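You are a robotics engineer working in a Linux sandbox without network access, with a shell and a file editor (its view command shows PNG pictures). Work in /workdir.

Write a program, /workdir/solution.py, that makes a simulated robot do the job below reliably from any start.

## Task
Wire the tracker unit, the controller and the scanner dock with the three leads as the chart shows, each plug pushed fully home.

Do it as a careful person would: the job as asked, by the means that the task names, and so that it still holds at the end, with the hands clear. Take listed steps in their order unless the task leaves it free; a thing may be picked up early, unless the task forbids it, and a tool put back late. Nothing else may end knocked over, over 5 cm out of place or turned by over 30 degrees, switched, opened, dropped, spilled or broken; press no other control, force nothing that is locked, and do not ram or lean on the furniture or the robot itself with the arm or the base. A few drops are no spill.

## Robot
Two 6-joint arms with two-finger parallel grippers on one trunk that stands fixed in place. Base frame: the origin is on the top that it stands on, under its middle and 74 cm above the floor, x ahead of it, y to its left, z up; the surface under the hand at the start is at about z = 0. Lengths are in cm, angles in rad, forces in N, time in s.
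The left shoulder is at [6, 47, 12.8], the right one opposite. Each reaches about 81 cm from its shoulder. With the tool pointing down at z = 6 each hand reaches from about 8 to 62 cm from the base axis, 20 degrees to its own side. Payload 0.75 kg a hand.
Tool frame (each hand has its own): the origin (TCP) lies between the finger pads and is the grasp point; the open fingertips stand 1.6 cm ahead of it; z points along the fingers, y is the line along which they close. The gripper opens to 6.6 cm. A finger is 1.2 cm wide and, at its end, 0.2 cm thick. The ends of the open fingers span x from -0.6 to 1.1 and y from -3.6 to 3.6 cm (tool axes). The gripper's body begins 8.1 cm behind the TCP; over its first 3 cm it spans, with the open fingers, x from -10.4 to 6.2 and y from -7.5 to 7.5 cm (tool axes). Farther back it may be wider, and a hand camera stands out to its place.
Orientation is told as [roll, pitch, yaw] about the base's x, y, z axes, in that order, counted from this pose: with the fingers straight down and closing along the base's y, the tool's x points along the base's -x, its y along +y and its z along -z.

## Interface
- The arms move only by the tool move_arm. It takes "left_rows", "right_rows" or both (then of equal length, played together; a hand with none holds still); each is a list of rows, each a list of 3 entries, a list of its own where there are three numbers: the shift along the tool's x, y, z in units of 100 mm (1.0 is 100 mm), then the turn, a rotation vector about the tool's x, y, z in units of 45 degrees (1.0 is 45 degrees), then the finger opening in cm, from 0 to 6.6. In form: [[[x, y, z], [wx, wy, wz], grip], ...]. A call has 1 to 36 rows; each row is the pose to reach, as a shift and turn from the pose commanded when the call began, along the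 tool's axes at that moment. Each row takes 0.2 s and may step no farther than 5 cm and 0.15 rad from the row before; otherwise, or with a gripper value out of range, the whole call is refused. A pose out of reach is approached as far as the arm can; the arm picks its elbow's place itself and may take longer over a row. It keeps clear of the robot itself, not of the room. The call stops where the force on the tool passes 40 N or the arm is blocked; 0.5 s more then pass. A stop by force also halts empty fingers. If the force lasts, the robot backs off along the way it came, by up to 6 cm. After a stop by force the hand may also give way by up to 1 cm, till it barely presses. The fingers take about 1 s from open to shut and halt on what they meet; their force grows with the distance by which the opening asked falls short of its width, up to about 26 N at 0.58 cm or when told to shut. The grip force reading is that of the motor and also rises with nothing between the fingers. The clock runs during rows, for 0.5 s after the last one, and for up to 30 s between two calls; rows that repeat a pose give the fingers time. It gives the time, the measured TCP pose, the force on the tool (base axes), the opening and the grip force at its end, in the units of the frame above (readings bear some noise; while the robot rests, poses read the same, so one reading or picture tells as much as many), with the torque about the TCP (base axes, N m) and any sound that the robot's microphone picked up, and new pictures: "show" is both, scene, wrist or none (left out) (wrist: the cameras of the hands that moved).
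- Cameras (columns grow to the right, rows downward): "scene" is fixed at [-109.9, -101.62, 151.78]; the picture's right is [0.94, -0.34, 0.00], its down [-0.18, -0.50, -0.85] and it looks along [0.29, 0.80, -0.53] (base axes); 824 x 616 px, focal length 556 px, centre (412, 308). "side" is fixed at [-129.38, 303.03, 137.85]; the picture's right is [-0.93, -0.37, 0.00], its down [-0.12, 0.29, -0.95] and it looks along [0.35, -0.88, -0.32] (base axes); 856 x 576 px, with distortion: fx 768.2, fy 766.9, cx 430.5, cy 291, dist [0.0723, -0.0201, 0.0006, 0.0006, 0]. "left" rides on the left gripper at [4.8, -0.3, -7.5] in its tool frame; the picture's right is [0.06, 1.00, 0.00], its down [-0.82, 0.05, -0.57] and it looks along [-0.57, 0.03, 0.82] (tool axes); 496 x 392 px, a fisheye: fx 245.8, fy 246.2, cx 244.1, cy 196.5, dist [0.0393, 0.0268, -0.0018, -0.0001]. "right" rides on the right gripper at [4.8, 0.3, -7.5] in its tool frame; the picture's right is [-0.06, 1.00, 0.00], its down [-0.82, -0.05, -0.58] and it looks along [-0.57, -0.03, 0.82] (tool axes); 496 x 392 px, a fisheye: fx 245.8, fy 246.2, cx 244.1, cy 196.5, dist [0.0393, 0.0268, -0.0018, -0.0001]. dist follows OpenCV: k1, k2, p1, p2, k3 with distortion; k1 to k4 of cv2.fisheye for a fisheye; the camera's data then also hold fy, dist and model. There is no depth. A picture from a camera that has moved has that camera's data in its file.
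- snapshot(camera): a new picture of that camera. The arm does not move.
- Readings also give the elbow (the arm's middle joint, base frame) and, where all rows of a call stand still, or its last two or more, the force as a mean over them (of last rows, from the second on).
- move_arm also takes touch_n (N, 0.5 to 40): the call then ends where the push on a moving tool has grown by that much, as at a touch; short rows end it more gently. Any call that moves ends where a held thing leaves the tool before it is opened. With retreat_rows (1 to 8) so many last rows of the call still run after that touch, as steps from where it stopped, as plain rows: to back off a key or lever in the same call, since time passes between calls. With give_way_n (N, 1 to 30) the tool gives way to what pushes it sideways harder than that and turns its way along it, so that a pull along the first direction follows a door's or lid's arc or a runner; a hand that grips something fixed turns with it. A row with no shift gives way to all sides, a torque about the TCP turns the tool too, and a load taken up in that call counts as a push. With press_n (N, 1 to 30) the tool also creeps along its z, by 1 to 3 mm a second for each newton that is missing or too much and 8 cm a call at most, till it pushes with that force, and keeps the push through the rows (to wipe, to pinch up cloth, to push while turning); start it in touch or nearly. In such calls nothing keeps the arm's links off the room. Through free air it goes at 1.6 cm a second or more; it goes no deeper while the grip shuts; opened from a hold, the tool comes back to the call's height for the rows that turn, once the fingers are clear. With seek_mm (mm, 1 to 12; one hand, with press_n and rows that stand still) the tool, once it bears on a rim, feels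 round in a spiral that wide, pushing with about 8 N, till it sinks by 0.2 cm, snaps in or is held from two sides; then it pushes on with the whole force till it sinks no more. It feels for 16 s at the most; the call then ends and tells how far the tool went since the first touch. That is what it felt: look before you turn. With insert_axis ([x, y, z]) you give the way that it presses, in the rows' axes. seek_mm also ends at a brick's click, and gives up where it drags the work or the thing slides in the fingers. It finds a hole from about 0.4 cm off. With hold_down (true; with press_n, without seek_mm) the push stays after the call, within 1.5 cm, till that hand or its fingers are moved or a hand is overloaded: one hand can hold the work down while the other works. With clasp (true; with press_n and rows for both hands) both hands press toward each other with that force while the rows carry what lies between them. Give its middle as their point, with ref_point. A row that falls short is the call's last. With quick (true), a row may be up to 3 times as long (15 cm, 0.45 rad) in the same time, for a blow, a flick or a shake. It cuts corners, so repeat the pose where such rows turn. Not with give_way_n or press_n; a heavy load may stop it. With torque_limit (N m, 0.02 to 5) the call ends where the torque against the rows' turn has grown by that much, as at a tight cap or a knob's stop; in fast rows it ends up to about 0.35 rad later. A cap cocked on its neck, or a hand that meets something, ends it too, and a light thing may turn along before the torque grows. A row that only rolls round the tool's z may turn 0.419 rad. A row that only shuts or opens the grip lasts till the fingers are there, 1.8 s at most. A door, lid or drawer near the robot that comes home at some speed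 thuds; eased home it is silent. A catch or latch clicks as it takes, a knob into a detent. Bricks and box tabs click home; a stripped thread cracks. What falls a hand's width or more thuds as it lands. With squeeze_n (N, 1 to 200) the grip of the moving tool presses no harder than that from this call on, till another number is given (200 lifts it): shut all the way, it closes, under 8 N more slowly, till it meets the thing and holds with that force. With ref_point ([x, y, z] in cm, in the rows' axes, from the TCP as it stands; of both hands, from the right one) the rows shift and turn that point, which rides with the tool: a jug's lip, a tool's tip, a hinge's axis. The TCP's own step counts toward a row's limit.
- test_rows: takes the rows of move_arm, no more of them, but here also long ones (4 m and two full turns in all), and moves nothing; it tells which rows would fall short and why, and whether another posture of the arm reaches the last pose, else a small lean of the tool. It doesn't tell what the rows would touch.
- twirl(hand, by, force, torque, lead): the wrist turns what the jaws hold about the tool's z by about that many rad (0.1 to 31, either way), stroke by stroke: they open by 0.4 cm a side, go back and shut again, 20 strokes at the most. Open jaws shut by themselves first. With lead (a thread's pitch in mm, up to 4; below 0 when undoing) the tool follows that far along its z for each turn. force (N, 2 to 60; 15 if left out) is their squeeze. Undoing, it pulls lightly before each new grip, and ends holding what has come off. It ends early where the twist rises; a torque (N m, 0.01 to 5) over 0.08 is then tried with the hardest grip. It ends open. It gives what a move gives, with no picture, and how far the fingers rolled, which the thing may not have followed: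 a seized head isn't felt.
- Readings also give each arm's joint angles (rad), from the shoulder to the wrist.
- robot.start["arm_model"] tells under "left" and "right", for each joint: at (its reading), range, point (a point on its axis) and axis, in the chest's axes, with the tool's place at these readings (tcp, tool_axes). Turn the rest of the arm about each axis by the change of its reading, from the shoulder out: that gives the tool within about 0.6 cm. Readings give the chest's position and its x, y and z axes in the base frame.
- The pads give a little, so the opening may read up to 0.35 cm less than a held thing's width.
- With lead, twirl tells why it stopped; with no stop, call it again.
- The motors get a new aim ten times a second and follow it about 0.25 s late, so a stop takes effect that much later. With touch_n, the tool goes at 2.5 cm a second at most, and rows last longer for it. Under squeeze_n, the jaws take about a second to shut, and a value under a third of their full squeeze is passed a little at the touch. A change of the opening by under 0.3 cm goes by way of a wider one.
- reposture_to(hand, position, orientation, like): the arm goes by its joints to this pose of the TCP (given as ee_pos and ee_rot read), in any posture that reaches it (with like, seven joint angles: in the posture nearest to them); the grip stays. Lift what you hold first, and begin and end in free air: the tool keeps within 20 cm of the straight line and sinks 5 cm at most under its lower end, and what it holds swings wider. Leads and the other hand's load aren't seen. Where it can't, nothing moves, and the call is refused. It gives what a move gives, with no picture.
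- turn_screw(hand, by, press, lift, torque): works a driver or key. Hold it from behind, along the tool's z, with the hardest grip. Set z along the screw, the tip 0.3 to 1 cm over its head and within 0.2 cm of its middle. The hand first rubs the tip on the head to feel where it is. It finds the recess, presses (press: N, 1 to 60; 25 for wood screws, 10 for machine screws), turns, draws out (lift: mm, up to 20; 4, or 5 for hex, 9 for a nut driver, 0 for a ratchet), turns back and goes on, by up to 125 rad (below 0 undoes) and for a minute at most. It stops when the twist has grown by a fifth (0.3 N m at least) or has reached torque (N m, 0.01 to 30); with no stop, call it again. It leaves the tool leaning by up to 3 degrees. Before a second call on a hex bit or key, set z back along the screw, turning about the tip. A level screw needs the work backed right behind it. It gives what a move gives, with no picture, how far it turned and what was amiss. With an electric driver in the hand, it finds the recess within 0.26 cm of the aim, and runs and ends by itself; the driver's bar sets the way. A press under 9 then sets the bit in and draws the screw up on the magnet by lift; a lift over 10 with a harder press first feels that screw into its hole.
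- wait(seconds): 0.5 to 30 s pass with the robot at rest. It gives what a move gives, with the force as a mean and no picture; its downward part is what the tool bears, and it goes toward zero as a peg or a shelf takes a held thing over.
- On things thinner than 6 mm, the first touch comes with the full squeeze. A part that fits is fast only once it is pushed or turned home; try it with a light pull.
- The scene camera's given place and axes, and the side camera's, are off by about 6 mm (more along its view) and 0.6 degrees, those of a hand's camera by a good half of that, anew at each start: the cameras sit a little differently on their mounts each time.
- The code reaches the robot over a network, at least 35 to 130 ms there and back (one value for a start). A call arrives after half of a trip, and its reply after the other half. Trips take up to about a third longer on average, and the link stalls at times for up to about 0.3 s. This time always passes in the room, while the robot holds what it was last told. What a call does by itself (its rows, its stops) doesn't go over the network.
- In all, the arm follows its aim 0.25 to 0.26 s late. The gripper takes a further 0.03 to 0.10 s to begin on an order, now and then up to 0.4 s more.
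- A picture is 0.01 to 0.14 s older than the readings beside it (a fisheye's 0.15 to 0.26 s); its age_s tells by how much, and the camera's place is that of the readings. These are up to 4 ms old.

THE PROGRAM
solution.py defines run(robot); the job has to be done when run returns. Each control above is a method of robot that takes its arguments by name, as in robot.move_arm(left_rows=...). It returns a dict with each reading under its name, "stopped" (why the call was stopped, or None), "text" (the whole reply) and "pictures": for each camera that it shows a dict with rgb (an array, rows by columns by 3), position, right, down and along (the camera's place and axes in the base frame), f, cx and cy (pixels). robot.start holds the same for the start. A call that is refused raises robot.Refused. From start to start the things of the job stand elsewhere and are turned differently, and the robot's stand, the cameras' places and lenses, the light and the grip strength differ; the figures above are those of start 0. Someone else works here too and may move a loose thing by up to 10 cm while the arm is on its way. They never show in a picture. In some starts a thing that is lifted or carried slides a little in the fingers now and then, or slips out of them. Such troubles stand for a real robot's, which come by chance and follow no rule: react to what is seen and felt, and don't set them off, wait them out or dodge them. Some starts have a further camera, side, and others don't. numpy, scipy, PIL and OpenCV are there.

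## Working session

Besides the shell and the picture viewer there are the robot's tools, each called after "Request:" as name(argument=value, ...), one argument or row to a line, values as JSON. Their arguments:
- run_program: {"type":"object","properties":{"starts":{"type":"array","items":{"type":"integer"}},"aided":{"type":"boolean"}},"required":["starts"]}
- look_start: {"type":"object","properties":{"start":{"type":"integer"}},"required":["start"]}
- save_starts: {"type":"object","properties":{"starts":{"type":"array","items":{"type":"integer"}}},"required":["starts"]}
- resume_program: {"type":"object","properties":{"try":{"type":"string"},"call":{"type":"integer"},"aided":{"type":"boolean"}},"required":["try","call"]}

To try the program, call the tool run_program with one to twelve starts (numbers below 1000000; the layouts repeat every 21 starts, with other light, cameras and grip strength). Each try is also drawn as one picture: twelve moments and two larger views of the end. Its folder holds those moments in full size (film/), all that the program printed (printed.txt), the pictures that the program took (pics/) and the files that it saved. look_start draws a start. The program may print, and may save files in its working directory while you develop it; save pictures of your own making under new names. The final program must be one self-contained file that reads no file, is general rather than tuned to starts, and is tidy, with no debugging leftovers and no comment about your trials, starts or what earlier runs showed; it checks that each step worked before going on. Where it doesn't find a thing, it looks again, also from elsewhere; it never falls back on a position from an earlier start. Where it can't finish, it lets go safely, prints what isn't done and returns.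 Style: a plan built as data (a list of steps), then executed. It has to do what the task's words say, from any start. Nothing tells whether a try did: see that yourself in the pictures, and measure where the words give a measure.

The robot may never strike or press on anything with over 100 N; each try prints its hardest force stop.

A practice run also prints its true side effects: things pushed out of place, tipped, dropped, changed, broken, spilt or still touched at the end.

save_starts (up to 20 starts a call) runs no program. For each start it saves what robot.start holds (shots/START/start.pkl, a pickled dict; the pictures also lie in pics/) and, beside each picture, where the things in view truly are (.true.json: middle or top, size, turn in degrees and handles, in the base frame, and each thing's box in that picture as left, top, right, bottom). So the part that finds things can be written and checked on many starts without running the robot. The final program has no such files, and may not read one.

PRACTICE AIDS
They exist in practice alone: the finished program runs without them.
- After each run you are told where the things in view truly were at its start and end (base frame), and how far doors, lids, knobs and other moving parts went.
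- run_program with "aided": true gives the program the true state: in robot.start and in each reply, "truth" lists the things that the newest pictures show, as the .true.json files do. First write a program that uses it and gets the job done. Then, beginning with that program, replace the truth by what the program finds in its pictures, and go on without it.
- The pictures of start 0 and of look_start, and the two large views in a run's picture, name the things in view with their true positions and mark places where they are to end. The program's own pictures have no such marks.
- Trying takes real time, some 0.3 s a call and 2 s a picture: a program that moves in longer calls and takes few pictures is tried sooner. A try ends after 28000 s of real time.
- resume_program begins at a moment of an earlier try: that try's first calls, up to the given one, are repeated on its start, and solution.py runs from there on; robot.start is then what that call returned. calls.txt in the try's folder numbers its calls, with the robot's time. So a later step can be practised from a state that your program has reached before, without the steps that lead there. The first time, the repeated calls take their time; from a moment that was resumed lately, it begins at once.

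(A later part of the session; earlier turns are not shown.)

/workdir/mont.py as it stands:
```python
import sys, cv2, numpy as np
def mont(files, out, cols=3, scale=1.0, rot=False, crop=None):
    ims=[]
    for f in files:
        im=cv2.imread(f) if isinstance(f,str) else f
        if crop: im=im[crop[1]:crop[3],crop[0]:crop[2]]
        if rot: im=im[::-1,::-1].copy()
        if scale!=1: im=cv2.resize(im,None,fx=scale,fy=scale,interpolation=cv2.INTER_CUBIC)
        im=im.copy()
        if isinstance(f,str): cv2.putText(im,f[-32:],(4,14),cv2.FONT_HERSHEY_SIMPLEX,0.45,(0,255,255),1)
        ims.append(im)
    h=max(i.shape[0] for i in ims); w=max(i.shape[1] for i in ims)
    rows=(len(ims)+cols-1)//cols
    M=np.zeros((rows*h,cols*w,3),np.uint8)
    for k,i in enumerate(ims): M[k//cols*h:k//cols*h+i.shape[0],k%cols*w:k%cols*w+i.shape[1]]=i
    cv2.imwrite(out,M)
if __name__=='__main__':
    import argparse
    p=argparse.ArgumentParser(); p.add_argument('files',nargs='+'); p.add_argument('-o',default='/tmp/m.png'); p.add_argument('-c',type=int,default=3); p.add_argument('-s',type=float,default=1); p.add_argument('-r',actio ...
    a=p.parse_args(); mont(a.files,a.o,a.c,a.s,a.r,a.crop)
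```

Request:
run_program(
  starts=[1,4],
  aided=true,
)

```text
start 1: the program ran to its end; ended at 54 s after 29 calls; force stops 0; side effects: none; picture: runs/003_start1/film.png
truly, at the start (base frame, cm): blue lead middle [8.7, 20.9, 0.3]; blue plug middle [21.1, 28.8, 0.8], turned -112.0 degrees; blue plug middle [12.1, 6.6, 0.8], turned -112.0 degrees; green lead middle [10.3, -3.4, 0.9]; green plug middle [20.0, 7.9, 0.8], turned -98.0 degrees; green plug middle [16.7, -14.9, 0.8], turned -98.0 degrees; yellow lead middle [1.5, 3.4, 0.3]; yellow plug middle [19.5, 39.4, 0.8], turned -94.0 degrees; yellow plug middle [14.6, -34.5, 0.8], turned -94.0 degrees; wiring chart middle [55.5, 0.5, 13.3], turned -91.0 degrees; lead carton middle [59.0, -37.0, 3.5], turned -96.0 degrees
truly, at the end (base frame, cm): blue lead middle [8.7, 20.9, 0.3]; blue plug middle [21.1, 28.8, 0.8], turned -112.0 degrees; blue plug middle [12.1, 6.6, 0.8], turned -112.0 degrees; green lead middle [10.3, -3.4, 0.9]; green plug middle [20.0, 7.9, 0.8], turned -98.0 degrees; green plug middle [16.7, -14.9, 0.8], turned -98.0 degrees; yellow lead middle [1.5, 3.4, 0.3]; yellow plug middle [19.5, 39.4, 0.8], turned -94.0 degrees; yellow plug middle [14.6, -34.5, 0.8], turned -94.0 degrees; lead carton middle [59.0, -37.0, 3.5], turned -96.0 degrees
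3, 15] [ 0.  -0.3  0. ] -> [20.13, 2.94, 15.09] [-0.003, -0.295, 0.005] [0.1, 6.3, -1.4] None 14.4
left [23, 3, 7] [ 0.  -0.3  0. ] -> [22.71, 2.32, 7.51] [-0.011, -0.3, -0.002] [0.5, -0.8, 1.2] None 16.0
left [23, 10, 7] [ 0.  -0.3  0. ] -> [23.2, 10.2, 6.17] [0.012, -0.295, 0.0] [1.1, -4.0, -1.4] None 17.6
left [23, 20, 7] [ 0.  -0.3  0. ] -> [22.91, 19.86, 7.26] [-0.004, -0.296, 0.007] [0.8, -4.4, -0.5] None 19.4
left [23, 30, 7] [ 0.  -0.3  0. ] -> [23.2, 29.73, 7.1] [-0.009, -0.309, -0.004] [0.1, -3.9, 0.3] None 21.3
left [23, 38, 7] [ 0.  -0.3  0. ] -> [22.96, 38.43, 7.04] [-0.005, -0.298, 0.002] [0.6, -0.2, 0.8] None 22.9
left [23, 30, 7] [ 0.  -0.1  0.3] -> [22.77, 30.33, 6.72] [0.009, -0.103, 0.298] [-1.4, 2.3, 0.2] None 24.5
left [23, 30, 7] [ 0.2 -0.1 -0.3] -> [23.17, 30.04, 7.12] [0.195, -0.099, -0.284] [-2.2, 2.6, -0.4] None 26.7
left [22, 35, 25] [0. 0. 0.] -> [21.96, 34.82, 24.68] [0.007, 0.007, -0.014] [0.6, -1.1, -2.3] None 29.1
right [20, -32, 24] [0. 0. 0.] -> [19.94, -32.1, 24.17] [0.007, -0.007, 0.0] [0.5, 0.2, 2.9] None 30.6
right [20, -32, 15] [ 0.  -0.3  0. ] -> [19.95, -31.89, 14.9] [-0.004, -0.295, 0.003] [1.8, 1.6, 1.0] None 32.4
right [20, -24, 15] [ 0.  -0.3  0. ] -> [20.06, -24.51, 14.71] [-0.014, -0.295, 0.002] [-1.0, -3.2, -1.6] None 34.0
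right [20, -14, 15] [ 0.  -0.3  0. ] -> [19.99, -13.79, 15.06] [0.004, -0.304, -0.002] [-1.2, -3.7, -1.1] None 35.8
right [20, -4, 15] [ 0.  -0.3  0. ] -> [20.07, -3.96, 15.05] [-0.002, -0.307, 0.0] [-1.2, -5.3, -1.2] None 37.6
right [20, 4, 15] [ 0.  -0.3  0. ] -> [20.08, 3.93, 14.96] [-0.007, -0.3, 0.0] [-0.5, -6.7, -1.7] None 39.3
right [23, 4, 7] [ 0.  -0.3  0. ] -> [22.54, 4.47, 7.23] [0.007, -0.3, 0.009] [-0.6, -0.1, 2.4] None 40.9
right [23, -4, 7] [ 0.  -0.3  0. ] -> [22.91, -3.99, 6.13] [-0.012, -0.295, 0.005] [1.3, 6.8, -0.6] None 42.5
right [23, -14, 7] [ 0.  -0.3  0. ] -> [23.09, -13.95, 7.39] [0.007, -0.297, -0.009] [1.3, 4.0, -1.0] None 44.3
right [23, -24, 7] [ 0.  -0.3  0. ] -> [22.91, -23.95, 7.16] [0.007, -0.302, 0.0] [0.9, 4.3, 0.7] None 46.1
right [23, -32, 7] [ 0.  -0.3  0. ] -> [23.04, -32.17, 7.01] [0.005, -0.302, -0.004] [0.9, 2.9, 0.3] None 47.7
right [23, -24, 7] [ 0.  -0.1  0.3] -> [23.09, -24.5, 6.94] [0.0, -0.096, 0.295] [-2.0, -3.1, -1.4] None 49.5
right [23, -24, 7] [ 0.2 -0.1 -0.3] -> [23.1, -23.41, 6.96] [0.199, -0.098, -0.288] [2.1, 2.7, 0.5] None 51.8
right [22, -35, 25] [0. 0. 0.] -> [21.65, -35.19, 24.58] [0.0, 0.007, -0.005] [0.5, -0.1, -2.4] None 54.4

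start 4: the program ran to its end; ended at 56 s after 29 calls; force stops 0; side effects: none; picture: runs/003_start4/film.png
truly, at the start (base frame, cm): blue lead middle [8.9, 16.0, 0.3]; blue plug middle [18.4, 27.0, 0.8], turned -95.0 degrees; blue plug middle [16.3, 3.1, 0.8], turned -95.0 degrees; green lead middle [0.2, -5.3, 0.5]; green plug middle [5.4, 7.9, 0.8], turned -76.0 degrees; green plug middle [11.1, -14.4, 0.8], turned -75.0 degrees; yellow lead middle [6.3, 2.6, 0.3]; yellow plug middle [23.1, 39.0, 0.8], turned -92.0 degrees; yellow plug middle [20.6, -34.9, 0.8], turned -92.0 degrees; wiring chart middle [59.7, 14.9, 13.3], turned -87.0 degrees; lead carton middle [59.0, -37.0, 3.5], turned -96.0 degrees
truly, at the end (base frame, cm): blue lead middle [8.9, 16.0, 0.3]; blue plug middle [18.4, 27.0, 0.8], turned -95.0 degrees; blue plug middle [16.3, 3.1, 0.8], turned -95.0 degrees; green lead middle [0.2, -5.3, 0.5]; green plug middle [5.4, 7.9, 0.8], turned -76.0 degrees; green plug middle [11.1, -14.4, 0.8], turned -75.0 degrees; yellow lead middle [6.3, 2.6, 0.3]; yellow plug middle [23.1, 39.0, 0.8], turned -92.0 degrees; yellow plug middle [20.6, -34.9, 0.8], turned -92.0 degrees; lead carton middle [59.0, -37.0, 3.5], turned -96.0 degrees; wiring chart middle [59.7, 14.9, 13.3], turned -87.0 degrees
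 3, 15] [ 0.  -0.3  0. ] -> [20.11, 2.96, 14.91] [0.005, -0.302, 0.002] [0.3, 5.9, -1.3] None 14.9
left [23, 3, 7] [ 0.  -0.3  0. ] -> [22.6, 2.41, 7.43] [-0.01, -0.297, -0.007] [-1.0, -0.2, 1.3] None 16.5
left [23, 10, 7] [ 0.  -0.3  0. ] -> [23.02, 10.07, 6.17] [0.014, -0.297, -0.003] [2.1, -4.2, -1.7] None 18.1
left [23, 20, 7] [ 0.  -0.3  0. ] -> [22.9, 19.83, 7.18] [-0.011, -0.295, 0.011] [0.0, -3.3, -0.6] None 20.0
left [23, 30, 7] [ 0.  -0.3  0. ] -> [23.12, 29.99, 7.09] [-0.007, -0.304, 0.0] [1.0, -3.7, 0.1] None 21.9
left [23, 38, 7] [ 0.  -0.3  0. ] -> [23.0, 38.04, 6.98] [-0.009, -0.304, 0.002] [1.3, -1.9, 0.5] None 23.5
left [23, 30, 7] [ 0.  -0.1  0.3] -> [22.94, 30.53, 6.83] [0.009, -0.099, 0.298] [-1.0, 2.9, -0.5] None 25.4
left [23, 30, 7] [ 0.2 -0.1 -0.3] -> [23.08, 30.03, 7.13] [0.203, -0.1, -0.281] [-1.7, 3.2, -1.0] None 27.6
left [22, 35, 25] [0. 0. 0.] -> [21.92, 34.61, 24.56] [0.005, 0.009, -0.019] [-0.4, -0.8, -2.6] None 30.3
right [20, -32, 24] [0. 0. 0.] -> [20.04, -32.24, 24.44] [0.009, -0.004, 0.0] [1.0, -0.7, 1.3] None 31.7
right [20, -32, 15] [ 0.  -0.3  0. ] -> [19.99, -32.07, 15.06] [-0.007, -0.291, 0.003] [2.5, 1.5, 1.9] None 33.6
right [20, -24, 15] [ 0.  -0.3  0. ] -> [20.0, -24.41, 14.6] [-0.016, -0.3, 0.005] [-0.3, -3.0, -1.2] None 35.2
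right [20, -14, 15] [ 0.  -0.3  0. ] -> [19.96, -13.83, 15.03] [0.0, -0.307, 0.003] [0.0, -3.2, -0.4] None 37.0
right [20, -4, 15] [ 0.  -0.3  0. ] -> [20.06, -4.06, 15.16] [0.0, -0.302, 0.002] [-0.5, -5.3, -0.6] None 38.9
right [20, 4, 15] [ 0.  -0.3  0. ] -> [20.15, 4.22, 15.01] [0.0, -0.302, -0.005] [-1.6, -7.3, -1.7] None 40.5
right [23, 4, 7] [ 0.  -0.3  0. ] -> [22.49, 4.51, 7.42] [0.01, -0.3, 0.007] [0.7, -0.4, 2.0] None 42.1
right [23, -4, 7] [ 0.  -0.3  0. ] -> [22.88, -4.16, 5.94] [-0.019, -0.29, 0.007] [1.2, 6.1, -1.1] None 43.9
right [23, -14, 7] [ 0.  -0.3  0. ] -> [23.07, -14.03, 7.3] [0.009, -0.302, -0.009] [1.4, 4.2, -0.7] None 45.8
right [23, -24, 7] [ 0.  -0.3  0. ] -> [23.1, -23.9, 7.22] [0.007, -0.3, -0.005] [1.2, 2.7, -1.5] None 47.6
right [23, -32, 7] [ 0.  -0.3  0. ] -> [22.99, -31.78, 6.88] [0.01, -0.302, -0.002] [-0.2, 2.9, -0.5] None 49.3
right [23, -24, 7] [ 0.  -0.1  0.3] -> [22.95, -24.73, 7.05] [-0.007, -0.103, 0.288] [-1.8, -3.2, 0.1] None 51.1
right [23, -24, 7] [ 0.2 -0.1 -0.3] -> [23.05, -23.45, 6.93] [0.197, -0.096, -0.277] [2.5, 3.2, -0.1] None 53.4
right [22, -35, 25] [0. 0. 0.] -> [21.55, -35.13, 24.49] [0.0, 0.012, -0.01] [-0.8, 0.6, -2.3] None 56.0
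```

```bash
cd /workdir; ls runs/003_start1; cat > vis.py <<'E'
import numpy as np, cv2
from scipy.spatial.transform import Rotation as Rot
from scipy.ndimage import map_coordinates
class Cam:
    def __init__(s,pic):
        s.rgb=np.asarray(pic['rgb']); s.p=np.array(pic['position'],float)
        s.R=Rot.from_matrix(np.array([pic['right'],pic['down'],pic['along']],float).T).as_matrix()
        s.f=np.array([pic['f'],pic.get('fy',pic['f'])]); s.c=np.array([pic['cx'],pic['cy']])
        s.k=np.array(pic.get('dist',[0]*4)); s.fish=pic.get('model')=='fisheye'
    def pix(s,Q):
        Q=np.asarray(Q,float)
        if not s.fish: return Q[...,:2]/Q[...,2:]*s.f+s.c
        r=np.hypot(Q[...,0],Q[...,1])+1e-12; t=np.arctan2(r,Q[...,2]); t2=np.minimum(t*t,2.5); k=s.k
        d=t*(1+t2*(k[0]+t2*(k[1]+t2*(k[2]+t2*k[3]))))
        return Q[...,:2]*(d/r)[...,None]*s.f+s.c
    def ray(s,uv):
        m=(np.asarray(uv,float)-s.c)/s.f
        if not s.fish:
            v=np.concatenate([m,np.ones(m.shape[:-1]+(1,))],-1); return v/np.linalg.norm(v,axis=-1,keepdims=True)
        d=np.linalg.norm(m,axis=-1)+1e-12; t=d.copy(); k=s.k
        for _ in range(12):
            t2=t*t; t=d/(1+t2*(k[0]+t2*(k[1]+t2*(k[2]+t2*k[3]))))
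        return np.concatenate([m*(np.sin(t)/d)[...,None],np.cos(t)[...,None]],-1)
    def proj(s,P): return s.pix((np.asarray(P,float)-s.p)@s.R)
    def onz(s,uv,z):
        v=s.ray(uv)@s.R.T; return s.p+v*((z-s.p[2])/v[...,2])[...,None]
def find_bezels(rgb):
    g=cv2.GaussianBlur(rgb.min(2),(0,0),0.6); out=[]
    for t in range(35,235,8):
        cs,h=cv2.findContours((g>t).astype(np.uint8),cv2.RETR_CCOMP,cv2.CHAIN_APPROX_NONE)
        for i,c in enumerate(cs):
            if h[0,i,3]>=0 or h[0,i,2]<0: continue
            a=cv2.contourArea(c)
            if not 80<a<9000: continue
            kids=[]; j=h[0,i,2]
            while j>=0: kids.append(cs[j]); j=h[0,j,0]
            k=max(kids,key=cv2.contourArea); ak=cv2.contourArea(k)
            if not 0.02<ak/a<0.4: continue
            hull=cv2.convexHull(c)
            if a<0.92*cv2.contourArea(hull): continue
            q=cv2.approxPolyDP(hull,0.05*cv2.arcLength(hull,True),True)
            if len(q)!=4 or cv2.contourArea(q)<0.82*a: continue
            m=k[:,0].mean(0); q=q[:,0].astype(float)
            if np.linalg.norm(m-q.mean(0))>0.12*np.sqrt(a): continue
            out.append((m,q,a,ak/a))
    groups=[]
    for o in out:
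        for G in groups:
            if np.linalg.norm(G[0][0]-o[0])<4: G.append(o); break
        else: groups.append([o])
    return [G[len(G)//2]+(len(G),) for G in groups]
E
cat > t1.py <<'E'
import pickle,sys
from vis import *
from mont import mont
st,log=pickle.load(open('runs/003_start4/log.pkl','rb'))
ims=[]
for h,r in log:
    c=Cam(r['pictures'][h]); im=c.rgb[...,::-1].copy()
    for m,q,a,ra,n in find_bezels(c.rgb):
        cv2.polylines(im,[q.astype(np.int32)],True,(0,255,0) if n>1 else (0,0,255),1)
    ims.append(im)
mont(ims[:20],'/tmp/a.png',5,0.8,True)
E
python3 t1.py
```

```text
calls.txt
film
film.png
log.pkl
pics
printed.txt
solution.py
```

View /tmp/a.png

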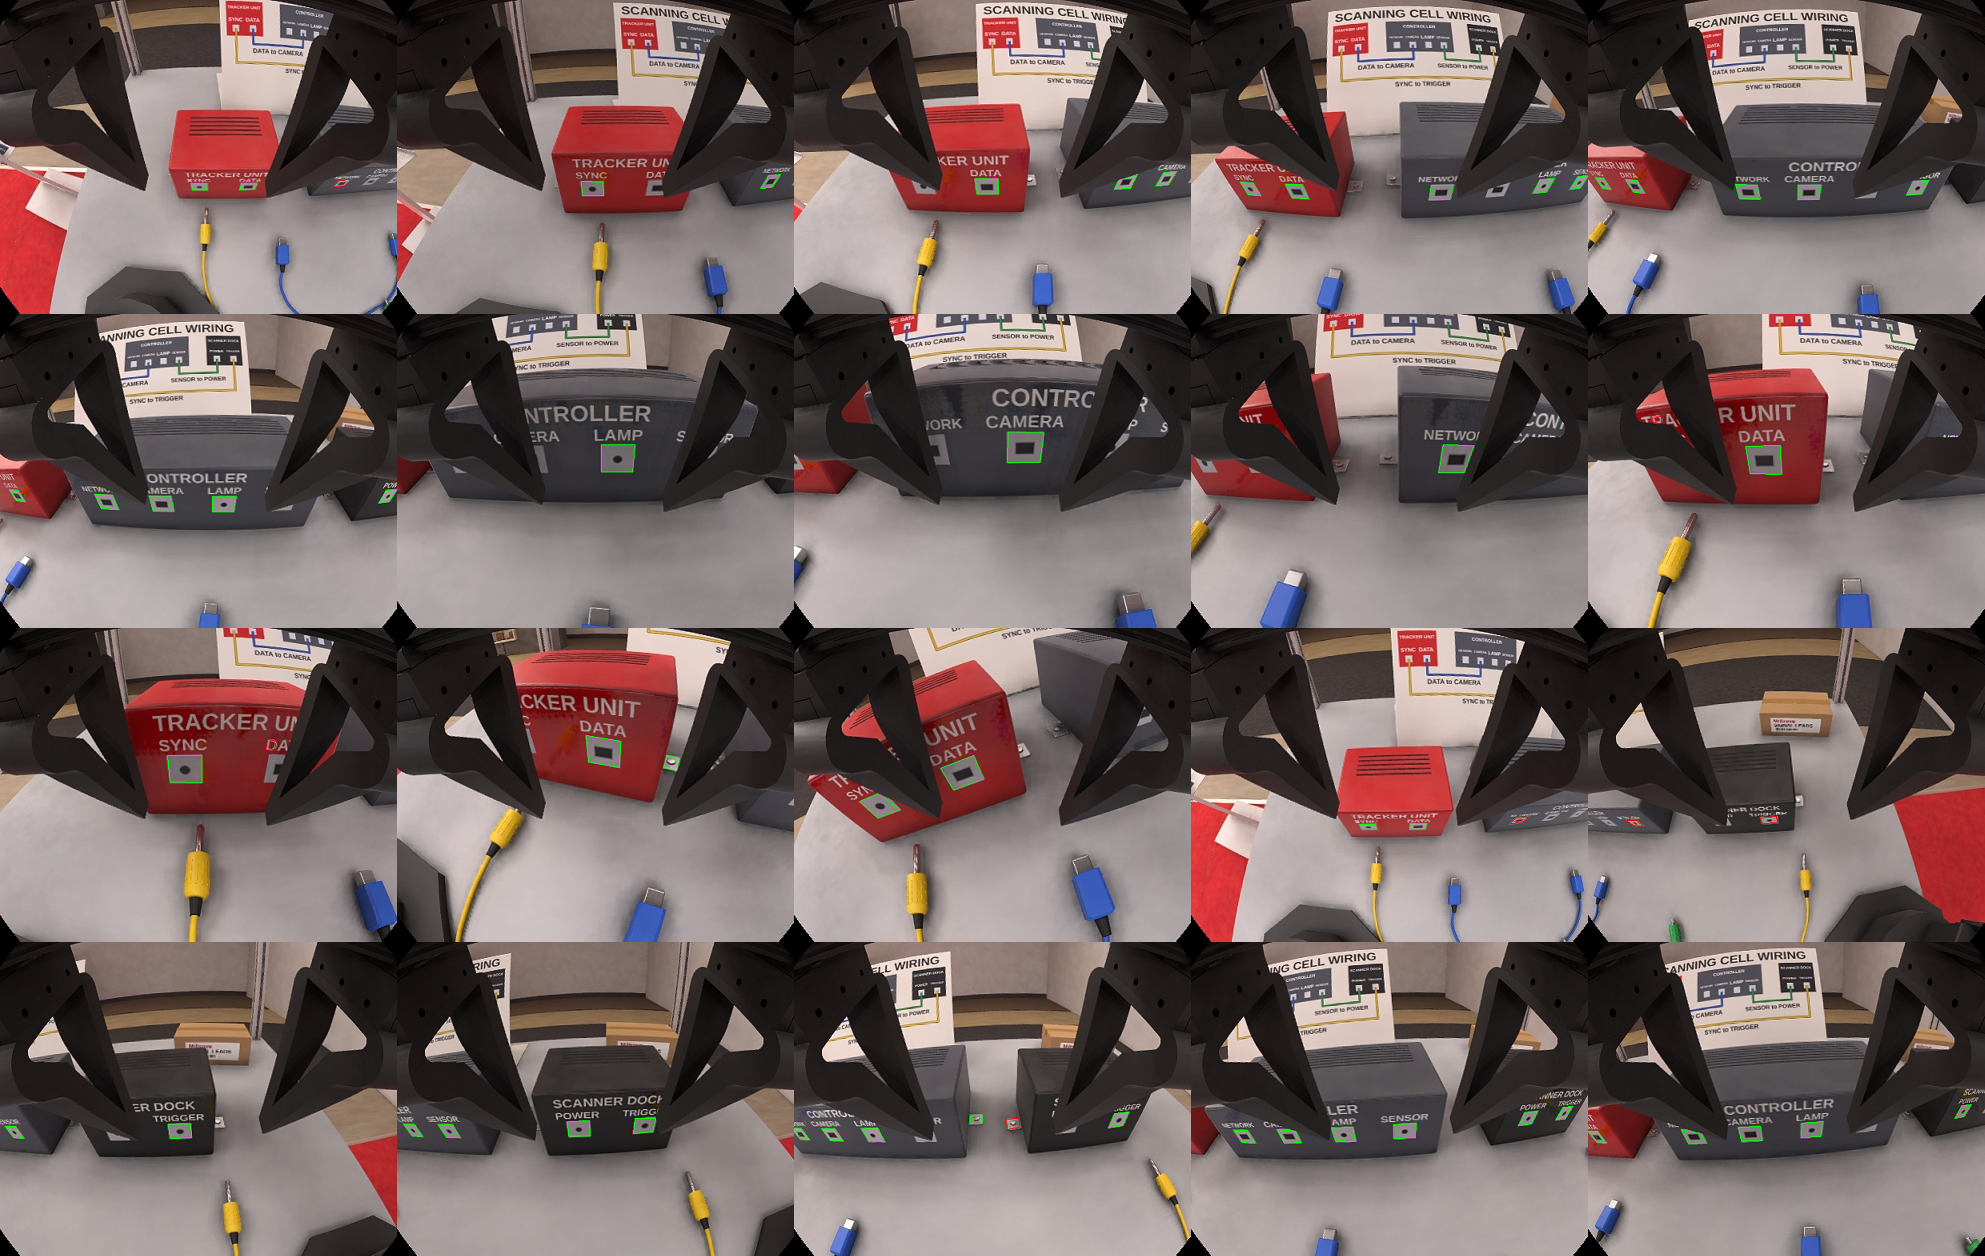

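```bash
cd /workdir; cat > t2.py <<'E'
import pickle,sys
from vis import *
np.set_printoptions(precision=2,suppress=True,linewidth=200)
st,log=pickle.load(open('runs/003_start1/log.pkl','rb'))
for i,(h,r) in enumerate(log):
    c=Cam(r['pictures'][h])
    print(i,h,c.p,[ (tuple(np.round(c.onz(m,4.5)[:2],1).tolist()),round(ra,2)) for m,q,a,ra,n in find_bezels(c.rgb) if n>1])
E
python3 t2.py; python3 mont.py -s 3 --crop 170 100 680 300 -c 1 shots/1/pics/000_scene.png
```

```text
0 left [15.43 37.65 31.46] [((30.3, 13.8), 0.36), ((29.3, 39.2), 0.2), ((29.6, 31.5), 0.39)]
1 left [13.06 37.67 20.45] [((28.9, 39.0), 0.12), ((30.5, 12.3), 0.23)]
2 left [13.08 29.91 20.37] [((28.3, 31.3), 0.24), ((29.4, 13.3), 0.26), ((30.0, 5.3), 0.28)]
3 left [13.28 19.78 20.59] [((27.4, 30.9), 0.24), ((28.9, 6.7), 0.28), ((27.0, 37.8), 0.16), ((29.4, -1.1), 0.14)]
4 left [12.97  9.52 20.78] [((28.0, 7.2), 0.26), ((27.6, 14.2), 0.26), ((26.6, 30.0), 0.28), ((28.9, -7.5), 0.12), ((26.2, 36.4), 0.1)]
5 left [13.4   2.56 20.75] [((27.6, 7.1), 0.28), ((28.0, 0.2), 0.09), ((27.2, 13.8), 0.28), ((26.3, 29.0), 0.21)]
6 left [15.92  2.05 13.11] [((27.8, 0.6), 0.08)]
7 left [16.43  9.75 11.82] [((28.2, 7.7), 0.22), ((27.5, 14.6), 0.26)]
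8 left [16.15 19.47 12.87] []
9 left [16.39 29.46 12.65] [((28.4, 31.7), 0.22)]
10 left [16.17 38.11 12.64] [((29.1, 39.5), 0.08)]
11 left [17.58 28.3  13.54] [((28.4, 32.0), 0.21)]
12 left [17.44 29.85 13.79] [((28.3, 31.7), 0.22)]
13 left [17.21 34.47 32.07] []
14 right [ 15.11 -31.94  31.6 ] [((29.1, -31.2), 0.17), ((29.0, -23.6), 0.25)]
15 right [ 13.2  -31.7   20.61] [((29.9, -30.6), 0.11), ((28.9, -6.2), 0.12)]
16 right [ 13.33 -24.19  20.42] [((30.4, -31.1), 0.12), ((30.0, -23.1), 0.09), ((29.3, -5.8), 0.12), ((29.1, 1.0), 0.13)]
17 right [ 13.17 -13.59  20.69] [((29.1, 15.0), 0.22), ((29.3, 8.2), 0.31)]
18 right [13.25 -3.76 20.7 ] [((30.8, -25.1), 0.08), ((29.9, 1.1), 0.11), ((31.1, -33.8), 0.1), ((30.2, -6.3), 0.11), ((29.4, 15.3), 0.29)]
19 right [13.3   4.18 20.62] [((30.9, -26.4), 0.08), ((30.1, 0.6), 0.11), ((29.9, 8.0), 0.27), ((29.2, 31.9), 0.31)]
20 right [15.77  4.57 12.91] [((30.5, 0.7), 0.07), ((30.1, 8.5), 0.24)]
21 right [16.19 -3.74 11.85] [((30.6, -6.1), 0.07)]
22 right [ 16.37 -13.75  13.1 ] []
23 right [ 16.1  -23.82  12.83] [((30.2, -22.7), 0.06)]
24 right [ 16.22 -31.98  12.69] [((30.0, -30.2), 0.08)]
25 right [ 17.77 -25.9   13.88] [((29.5, -22.6), 0.06), ((28.4, -5.8), 0.1)]
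26 right [ 17.52 -23.08  13.79] [((30.0, -30.9), 0.08), ((29.4, -22.7), 0.05)]
27 right [ 16.91 -34.94  32.06] [((28.7, -31.1), 0.26), ((28.6, -23.6), 0.17)]
```

View /tmp/m.png

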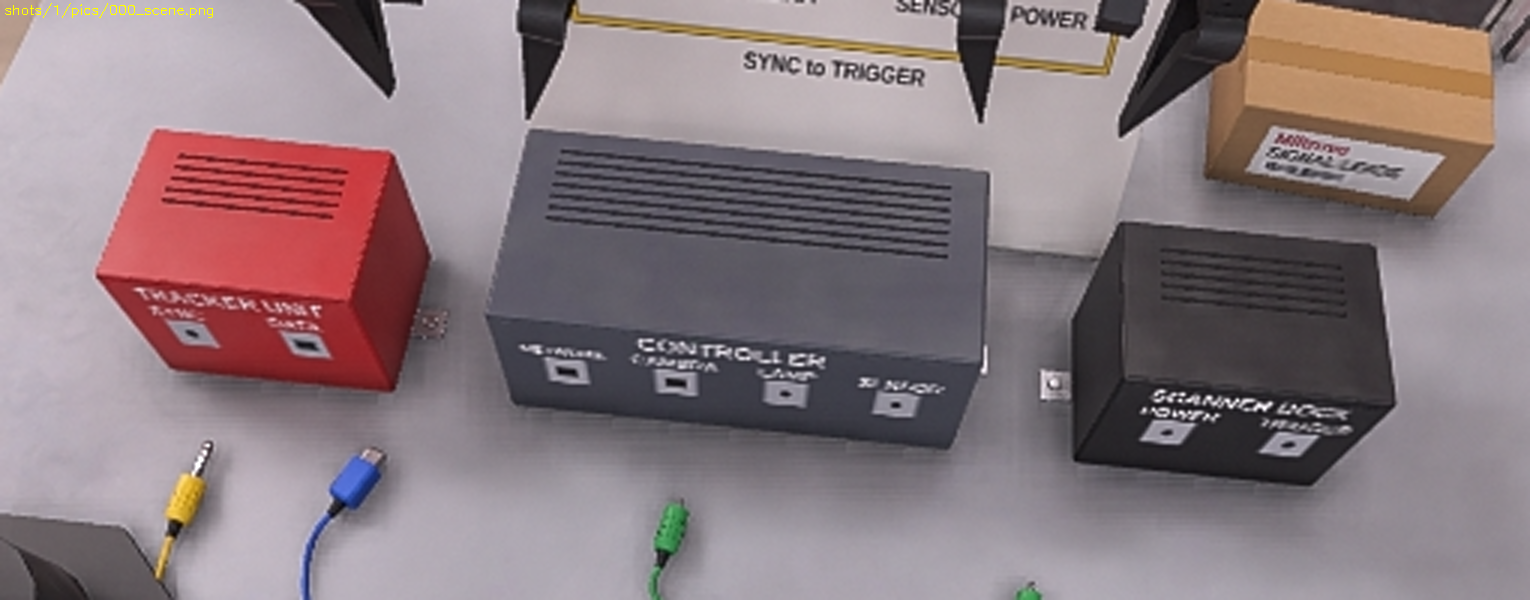

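```bash
cd /workdir; cat > t3.py <<'E'
import pickle,sys
from vis import *
from scipy.optimize import least_squares
np.set_printoptions(precision=2,suppress=True,linewidth=200)
st=pickle.load(open('shots/1/start.pkl','rb')); c=Cam(st['pictures']['scene'])
f=lambda p:(np.array(p)+0.5)/3-0.5+[170,100]
D={'red':[(170,368),(394,391),(97,273),(351,301),(157,130),(392,152),(193,333),(307,345)],
'gray':[(512,405),(948,449),(487,313),(980,360),(530,128),(990,171),(567,371),(677,382),(786,393),(896,405)],
'black':[(1076,461),(1311,486),(1119,377),(1395,405),(1123,223),(1376,245),(1166,432),(1289,445)]}
for k,v in D.items():
    uv=f(v); n=len(v)-6
    def res(x):
        X,Y,a,w,h,d,sp,z=x
        L=[(0,w/2,0),(0,-w/2,0),(0,w/2,h),(0,-w/2,h),(d,w/2,h),(d,-w/2,h)]+[(0,sp*((n-1)/2-i),z) for i in range(n)]
        P=Rot.from_euler('z',a).apply(L)+[X,Y,0]
        return (c.proj(P)-uv).ravel()
    s=least_squares(res,[30,0,0,15,9,10,7,4]); print(k,s.x,np.abs(s.fun).max())
for p in [(188,497),(355,480),(672,528)]: print(c.onz(f(p),0.8))
E
python3 t3.py
```

```text
red [28.3  37.19  0.01 15.9   9.64 11.86  7.65  4.83] 1.1375114060162446
gray [28.72  5.78  0.02 29.75 10.   14.56  7.09  4.65] 1.1767626232609132
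black [ 29.2  -25.43   0.01  15.72   9.63  11.73   7.63   4.84] 1.69659414039495
[18.19 40.24  0.8 ]
[20.88 29.72  0.8 ]
[20.18  8.46  0.8 ]
```

```bash
cd /workdir; cat > ba.py <<'E'
import pickle,sys,copy
from vis import *
from scipy.optimize import least_squares
from scipy.sparse import lil_matrix
from mont import mont
np.set_printoptions(precision=2,suppress=True,linewidth=200)
run=sys.argv[1]
st,log=pickle.load(open(f'runs/{run}/log.pkl','rb'))
cams=[Cam(r['pictures'][h]) for h,r in log]
names=['bez','bezh','z','sp0','sp1','sp2','w0','w1','w2','hw','hh','rj','rb','bot','top']
G0=np.array([2.4,2.4,4.8,7.6,7.,7.6,16,30,16,1.25,0.85,0.33,0.28,0.1,9.9])
KIND=[['j','u'],['u','u','b','b'],['b','j']]
def model(G):
    g=dict(zip(names,G)); out=[]  # unit, P, outward normal (towards dark), tag
    for u in range(3):
        n=len(KIND[u])
        for i,k in enumerate(KIND[u]):
            y=g[f'sp{u}']*((n-1)/2-i); z=g['z']
            for t in np.linspace(-0.8,0.8,6):
                for s in (1,-1):
                    out.append((u,0,y+s*g['bez']/2,z+t*g['bezh']/2,0,s,0,0)); out.append((u,0,y+t*g['bez']/2,z+s*g['bezh']/2,0,0,s,0))
            if k=='u':
                for t in (-0.5,0,0.5):
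                    for s in (1,-1):
                        out.append((u,0,y+s*g['hw']/2,z+t*g['hh']/2,0,-s,0,1)); out.append((u,0,y+t*g['hw']/2,z+s*g['hh']/2,0,0,-s,1))
            else:
                for a in np.arange(8)*np.pi/4: out.append((u,0,y+g['r'+k]*np.cos(a),z+g['r'+k]*np.sin(a),0,-np.cos(a),-np.sin(a),1))
        w=g[f'w{u}']
        for t in np.linspace(-.92,.92,int(G0[6+u])): out.append((u,0,t*w/2,g['bot'],0,0,1,2))
        for z in np.linspace(1,9,6):
            for s in (1,-1): out.append((u,0,s*w/2,z,0,-s,0,3))
    return np.array(out,float)
def world(M,U):
    u=M[:,0].astype(int); a=U[u,2]; c,s=np.cos(a),np.sin(a)
    rot=lambda V:np.stack([c*V[:,0]-s*V[:,1],s*V[:,0]+c*V[:,1],V[:,2]],1)
    return rot(M[:,1:4])+np.c_[U[u,:2],0*a],rot(M[:,4:7])
def socks(U,G):
    return np.array([[U[u,0]-np.sin(U[u,2])*y,U[u,1]+np.cos(U[u,2])*y,G[2]] for u in range(3) for y in G[3+u]*((len(KIND[u])-1)/2-np.arange(len(KIND[u])))])
def moved(c,x,tcp):
    d=copy.copy(c); Q=Rot.from_rotvec(x[3:]).as_matrix(); d.R=Q@c.R; d.p=tcp+Q@(c.p-tcp)+x[:3]; return d
U=np.array([[28.3,36.6,0],[28.7,4.9,0],[29.2,-26.3,0]]) if 'start1' in run else np.array([[29,35.5,0],[31,5,0],[31,-26,0.]])
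tcps=[np.array(r[h+'_ee_pos']) for h,r in log]
X=np.zeros((len(cams),6)); G=G0.copy()
# plug anchors
COL={'blue':(112,10,-0.15),'green':(65,18,-0.0),'yellow':(24,8,-0.95)}
truth={ (t['name'],tuple(t['centre'])):t for t in st['truth'] if 'plug' in t['name']}.values()
dets=[[ (m,q) for m,q,a,ra,n in find_bezels(c.rgb) if n>1] for c in cams]
for it in range(4):
    obs=[]; S=socks(U,G)
    for i,c in enumerate(cams):
        d=moved(c,X[i],tcps[i])
        for m,q in dets[i]:
            P=d.onz(m,G[2]); j=np.argmin(np.linalg.norm(S-P,axis=1))
            if np.linalg.norm(S[j]-P)<3.4: obs.append((i,j,m))
    def res(x):
        Ux=x[:9].reshape(3,3); Xx=x[9:].reshape(-1,6); S=socks(Ux,G)
        return np.concatenate([moved(cams[i],Xx[i],tcps[i]).proj(S[j])-m for i,j,m in obs]+[(Xx/[.5,.5,.5,.05,.05,.05]).ravel(),Ux[:,2]/0.1]+[((Xx[i]-Xx[i-1])/[.3,.3,.3,.02,.02,.02]) for i in range(1,len(Xx)) if log[i][0]==log[i-1][0]])
    s=least_squares(res,np.r_[U.ravel(),X.ravel()],loss='soft_l1',max_nfev=15); U=s.x[:9].reshape(3,3); X=s.x[9:].reshape(-1,6)
print(U)
grays=[cv2.GaussianBlur(c.rgb.min(2).astype(np.float32),(0,0),0.5) for c in cams]
def search(g,uv,n,L):
    o=np.arange(-L-1,L+1.01,0.5); t=np.stack([-n[:,1],n[:,0]],1)
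    pr=0
    for k in (-1,0,1):
        Q=uv[:,None]+n[:,None]*o[None,:,None]+k*t[:,None]; pr=pr+map_coordinates(g,[Q[...,1],Q[...,0]],order=1,mode='nearest')/3
    d=pr[:,:-2]-pr[:,2:]; oo=o[1:-1]; j=np.clip(np.argmax(d*np.exp(-(oo/L)**2/2),1),1,len(oo)-2); r=np.arange(len(j))
    a,b,c=d[r,j-1],d[r,j],d[r,j+1]
    return oo[j]+0.5*np.clip(0.5*(a-c)/np.minimum(a-2*b+c,-1e-6),-1,1),b
fm={}
for h in ('left','right'):
    fm[h]=cv2.dilate((np.percentile([c.rgb.max(2) for c,(hh,_) in zip(cams,log) if hh==h],90,axis=0)<70).astype(np.uint8),np.ones((9,9),np.uint8))
for L in (6,4,3,2,2):
    M=model(G); P,N=world(M,U); obs=[]
    for i,c in enumerate(cams):
        d=moved(c,X[i],tcps[i]); uv=d.proj(P); T=np.cross(N,[1,0,0]); t=d.proj(P+0.01*T)-uv; t/=np.linalg.norm(t,axis=1)[:,None]; n=np.stack([-t[:,1],t[:,0]],1)
        n*=np.sign(np.sum(n*(d.proj(P+0.01*N)-uv),1))[:,None]
        ok=(uv>8).all(1)&(uv<[488,384]).all(1)&(np.linalg.norm(P-d.p,axis=1)<32)
        ok[ok]&=fm[log[i][0]][uv[ok,1].astype(int),uv[ok,0].astype(int)]==0
        ok&=(M[:,7]!=3)|(np.sum((d.p-P)*N,1)>1)
        k=np.where(ok)[0]; off,sg=search(grays[i],uv[k],n[k],L); g=sg>6
        k=k[g]; obs.append((k,uv[k]+n[k]*off[g,None],n[k],np.array([1,1,.4,.3])[M[k,7].astype(int)]))
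    nG=len(G); ni=len(cams)
    def res(x):
        Gx=x[:nG]; Ux=x[nG:nG+9].reshape(3,3); Xx=x[nG+9:].reshape(-1,6); P,_=world(model(Gx),Ux)
        return np.concatenate([np.sum((moved(cams[i],Xx[i],tcps[i]).proj(P[k])-m)*n,1)*w/0.3 for i,(k,m,n,w) in enumerate(obs)]+[(Xx/[.5,.5,.5,.05,.05,.05]).ravel(),(Gx-G0)/np.where(np.arange(nG)==7,0.001,0.5)])
    x0=np.r_[G,U.ravel(),X.ravel()]; nr=len(res(x0)); J=lil_matrix((nr,len(x0)),dtype=int); J[:,:nG+9]=1; r0=0
    for i,o in enumerate(obs): J[r0:r0+len(o[0]),nG+9+6*i:nG+15+6*i]=1; r0+=len(o[0])
    for j in range(6*ni): J[r0+j,nG+9+j]=1
    from scipy.optimize._numdiff import approx_derivative
    for _ in range(4):
        r=res(x0); A=approx_derivative(res,x0,sparsity=J,method='2-point',abs_step=1e-5).toarray(); w=np.ones(nr); w[:r0]=1/np.sqrt(1+(r[:r0]/(L/2))**2)
        x0=x0-np.linalg.lstsq(A*w[:,None],r*w,rcond=None)[0]
    G=x0[:nG]; U=x0[nG:nG+9].reshape(3,3); X=x0[nG+9:].reshape(-1,6); r=res(x0)
    print(L,np.median(np.abs(r[:r0]))*.3,dict(zip(names,G.round(3).tolist())))
print(U)
ims=[]
for i,c in enumerate(cams):
    d=moved(c,X[i],tcps[i]); h=log[i][0]
    print(i,h,tcps[i],len(obs[i][0]),X[i,:3],np.degrees(X[i,3:]),np.array(log[i][1][h+'_joint angles'])[[0,1,3,4,5,6]])
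    im=cv2.resize(c.rgb[...,::-1],None,fx=2,fy=2,interpolation=cv2.INTER_CUBIC); P,_=world(model(G),U)
    for p in d.proj(P[obs[i][0]]): cv2.circle(im,tuple(((p*2+.5)*16).astype(int)),16,(0,255,0),-1,cv2.LINE_AA,4)
    for t in truth:
        a=np.radians(t['yaw']+90); ax=np.array([np.cos(a),np.sin(a),0])
        for s in (-.5,0,.5): cv2.drawMarker(im,tuple((d.proj(t['centre']+ax*s*t['size'][2])*2+.5).astype(int)),(255,0,255),cv2.MARKER_CROSS,9)
    ims.append(im)
mont([ims[i] for i in (2,10,16,18)],'/tmp/a.png',2,1,True)
pickle.dump((G,U,X),open(f'runs/{run}/ba.pkl','wb'))
E
time python3 ba.py 003_start1
```

```text
[[ 28.1   35.67   0.  ]
 [ 28.5    4.48   0.02]
 [ 28.98 -26.78   0.01]]
6 0.10479816214811294 {'bez': 2.669, 'bezh': 2.668, 'z': 4.771, 'sp0': 7.603, 'sp1': 7.095, 'sp2': 7.557, 'w0': 16.157, 'w1': 30.0, 'w2': 15.827, 'hw': 1.331, 'hh': 0.931, 'rj': 0.357, 'rb': 0.313, 'bot': -0.007, 'top': 9.9}
4 0.0958473626420895 {'bez': 2.669, 'bezh': 2.676, 'z': 4.575, 'sp0': 7.604, 'sp1': 7.094, 'sp2': 7.552, 'w0': 16.245, 'w1': 30.0, 'w2': 15.766, 'hw': 1.334, 'hh': 0.934, 'rj': 0.361, 'rb': 0.314, 'bot': -0.223, 'top': 9.9}
3 0.09189276496432197 {'bez': 2.667, 'bezh': 2.674, 'z': 4.573, 'sp0': 7.595, 'sp1': 7.093, 'sp2': 7.555, 'w0': 16.413, 'w1': 30.0, 'w2': 15.693, 'hw': 1.333, 'hh': 0.932, 'rj': 0.36, 'rb': 0.314, 'bot': -0.222, 'top': 9.9}
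2 0.08156696065907199 {'bez': 2.664, 'bezh': 2.67, 'z': 4.597, 'sp0': 7.592, 'sp1': 7.087, 'sp2': 7.556, 'w0': 16.495, 'w1': 30.0, 'w2': 15.506, 'hw': 1.332, 'hh': 0.93, 'rj': 0.358, 'rb': 0.314, 'bot': -0.184, 'top': 9.9}
2 0.0807858697845833 {'bez': 2.664, 'bezh': 2.668, 'z': 4.603, 'sp0': 7.586, 'sp1': 7.087, 'sp2': 7.556, 'w0': 16.49, 'w1': 30.0, 'w2': 15.45, 'hw': 1.332, 'hh': 0.929, 'rj': 0.358, 'rb': 0.314, 'bot': -0.174, 'top': 9.9}
[[ 28.24  36.1    0.01]
 [ 28.59   4.47   0.01]
 [ 28.93 -27.07   0.01]]
0 left [20.28 37.95 24.15] 63 [-0.2   0.22  0.54] [ 1.87  2.69 -0.82] [ 0.56 -0.64  2.09  0.    1.68  0.56]
1 left [19.84 38.03 14.82] 75 [-0.17  0.49  0.21] [ 2.42  2.19 -0.38] [ 0.84 -0.82  2.51 -0.23  1.25  0.9 ]
2 left [19.85 30.34 14.73] 128 [0.22 0.56 0.28] [ 2.66  1.64 -0.39] [ 1.13 -0.54  2.37 -0.29  1.2   1.21]
3 left [20.1  20.15 15.01] 165 [0.43 0.48 0.33] [ 2.66  0.95 -0.42] [ 1.28 -0.21  2.1  -0.32  1.19  1.39]
4 left [19.76  9.84 15.2 ] 168 [0.54 0.34 0.37] [ 2.67  0.48 -0.38] [ 1.36  0.1   1.73 -0.31  1.26  1.45]
5 left [20.13  2.94 15.09] 145 [0.64 0.28 0.45] [ 2.64  0.67 -0.4 ] [ 1.38  0.33  1.42 -0.29  1.35  1.45]
6 left [22.71  2.32  7.51] 79 [0.57 0.24 0.41] [ 2.49  0.47 -0.57] [ 1.33  0.43  1.52 -0.32  1.13  1.46]
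7 left [23.2  10.2   6.17] 99 [0.52 0.29 0.22] [ 2.68  0.56 -0.42] [ 1.27  0.24  1.86 -0.34  0.99  1.46]
8 left [22.91 19.86  7.26] 63 [0.36 0.46 0.22] [ 2.6   0.94 -0.63] [ 1.18 -0.05  2.21 -0.35  0.89  1.4 ]
9 left [23.2  29.73  7.1 ] 65 [0.02 0.51 0.06] [ 2.6   1.05 -0.63] [ 0.99 -0.34  2.51 -0.35  0.82  1.21]
10 left [22.96 38.43  7.04] 44 [-0.24  0.43 -0.08] [ 2.19  2.36 -0.59] [ 0.65 -0.61  2.69 -0.24  0.83  0.79]
11 left [22.77 30.33  6.72] 71 [-0.01  0.35  0.2 ] [ 2.1   1.96 -1.07] [ 0.86 -0.26  2.42 -0.12  0.95  1.23]
12 left [23.17 30.04  7.12] 77 [-0.02  0.49  0.26] [ 2.42  1.71 -0.76] [ 0.95 -0.2   2.37 -0.25  1.04  0.81]
13 left [21.96 34.82 24.68] 25 [-0.75  0.16  1.93] [ 1.99  0.54 -0.01] [ 0.65 -0.52  1.99 -0.    1.67  0.64]
14 right [ 19.94 -32.1   24.17] 53 [-0.07 -0.29 -0.23] [ 1.76 -0.12 -0.03] [ 0.82 -0.52  2.01  0.    1.64  0.82]
15 right [ 19.95 -31.89  14.9 ] 56 [ 0.1  -0.34 -0.36] [ 1.25  1.83 -0.26] [ 1.08 -0.6   2.4  -0.28  1.21  1.16]
16 right [ 20.06 -24.51  14.71] 107 [-0.13 -0.5  -0.37] [1.8 1.8 0.1] [ 1.22 -0.34  2.22 -0.3   1.19  1.33]
17 right [ 19.99 -13.79  15.06] 84 [-0.21 -0.5  -0.31] [1.74 2.08 0.28] [ 1.33 -0.02  1.89 -0.31  1.22  1.44]
18 right [20.07 -3.96 15.05] 158 [-0.33 -0.38 -0.36] [1.77 1.81 0.49] [ 1.39  0.29  1.47 -0.31  1.33  1.45]
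19 right [20.08  3.93 14.96] 102 [-0.38 -0.24 -0.33] [1.67 1.77 0.67] [ 1.41  0.59  0.99 -0.3   1.52  1.42]
20 right [22.54  4.47  7.23] 76 [-0.45 -0.26 -0.48] [1.71 1.26 0.28] [ 1.37  0.66  1.13 -0.3   1.29  1.43]
21 right [22.91 -3.99  6.13] 82 [-0.41 -0.36 -0.48] [ 1.68  1.17 -0.11] [ 1.32  0.41  1.59 -0.33  1.09  1.46]
22 right [ 23.09 -13.95   7.39] 19 [-0.29  0.   -0.28] [ 1.05  2.18 -0.89] [ 1.24  0.11  2.   -0.34  0.95  1.44]
23 right [ 22.91 -23.95   7.16] 68 [-0.19 -0.55 -0.44] [ 1.9   1.29 -0.24] [ 1.12 -0.17  2.35 -0.36  0.85  1.34]
24 right [ 23.04 -32.17   7.01] 47 [-0.05 -0.56 -0.41] [ 1.82  0.96 -0.55] [ 0.93 -0.41  2.57 -0.33  0.82  1.13]
25 right [ 23.09 -24.5    6.94] 73 [ 0.04 -0.52 -0.38] [ 1.89  0.85 -0.55] [ 0.96 -0.14  2.29 -0.07  0.91  0.71]
26 right [ 23.1  -23.41   6.96] 113 [ 0.04 -0.56 -0.3 ] [ 2.    0.65 -0.63] [ 0.96 -0.2   2.37 -0.04  0.75  1.27]
27 right [ 21.65 -35.19  24.58] 38 [ 0.44 -0.27 -0.25] [1.49 0.23 0.09] [ 0.64 -0.53  2.01  0.01  1.67  0.65]
real	0m19.935s
user	0m25.132s
sys	0m0.566s
```

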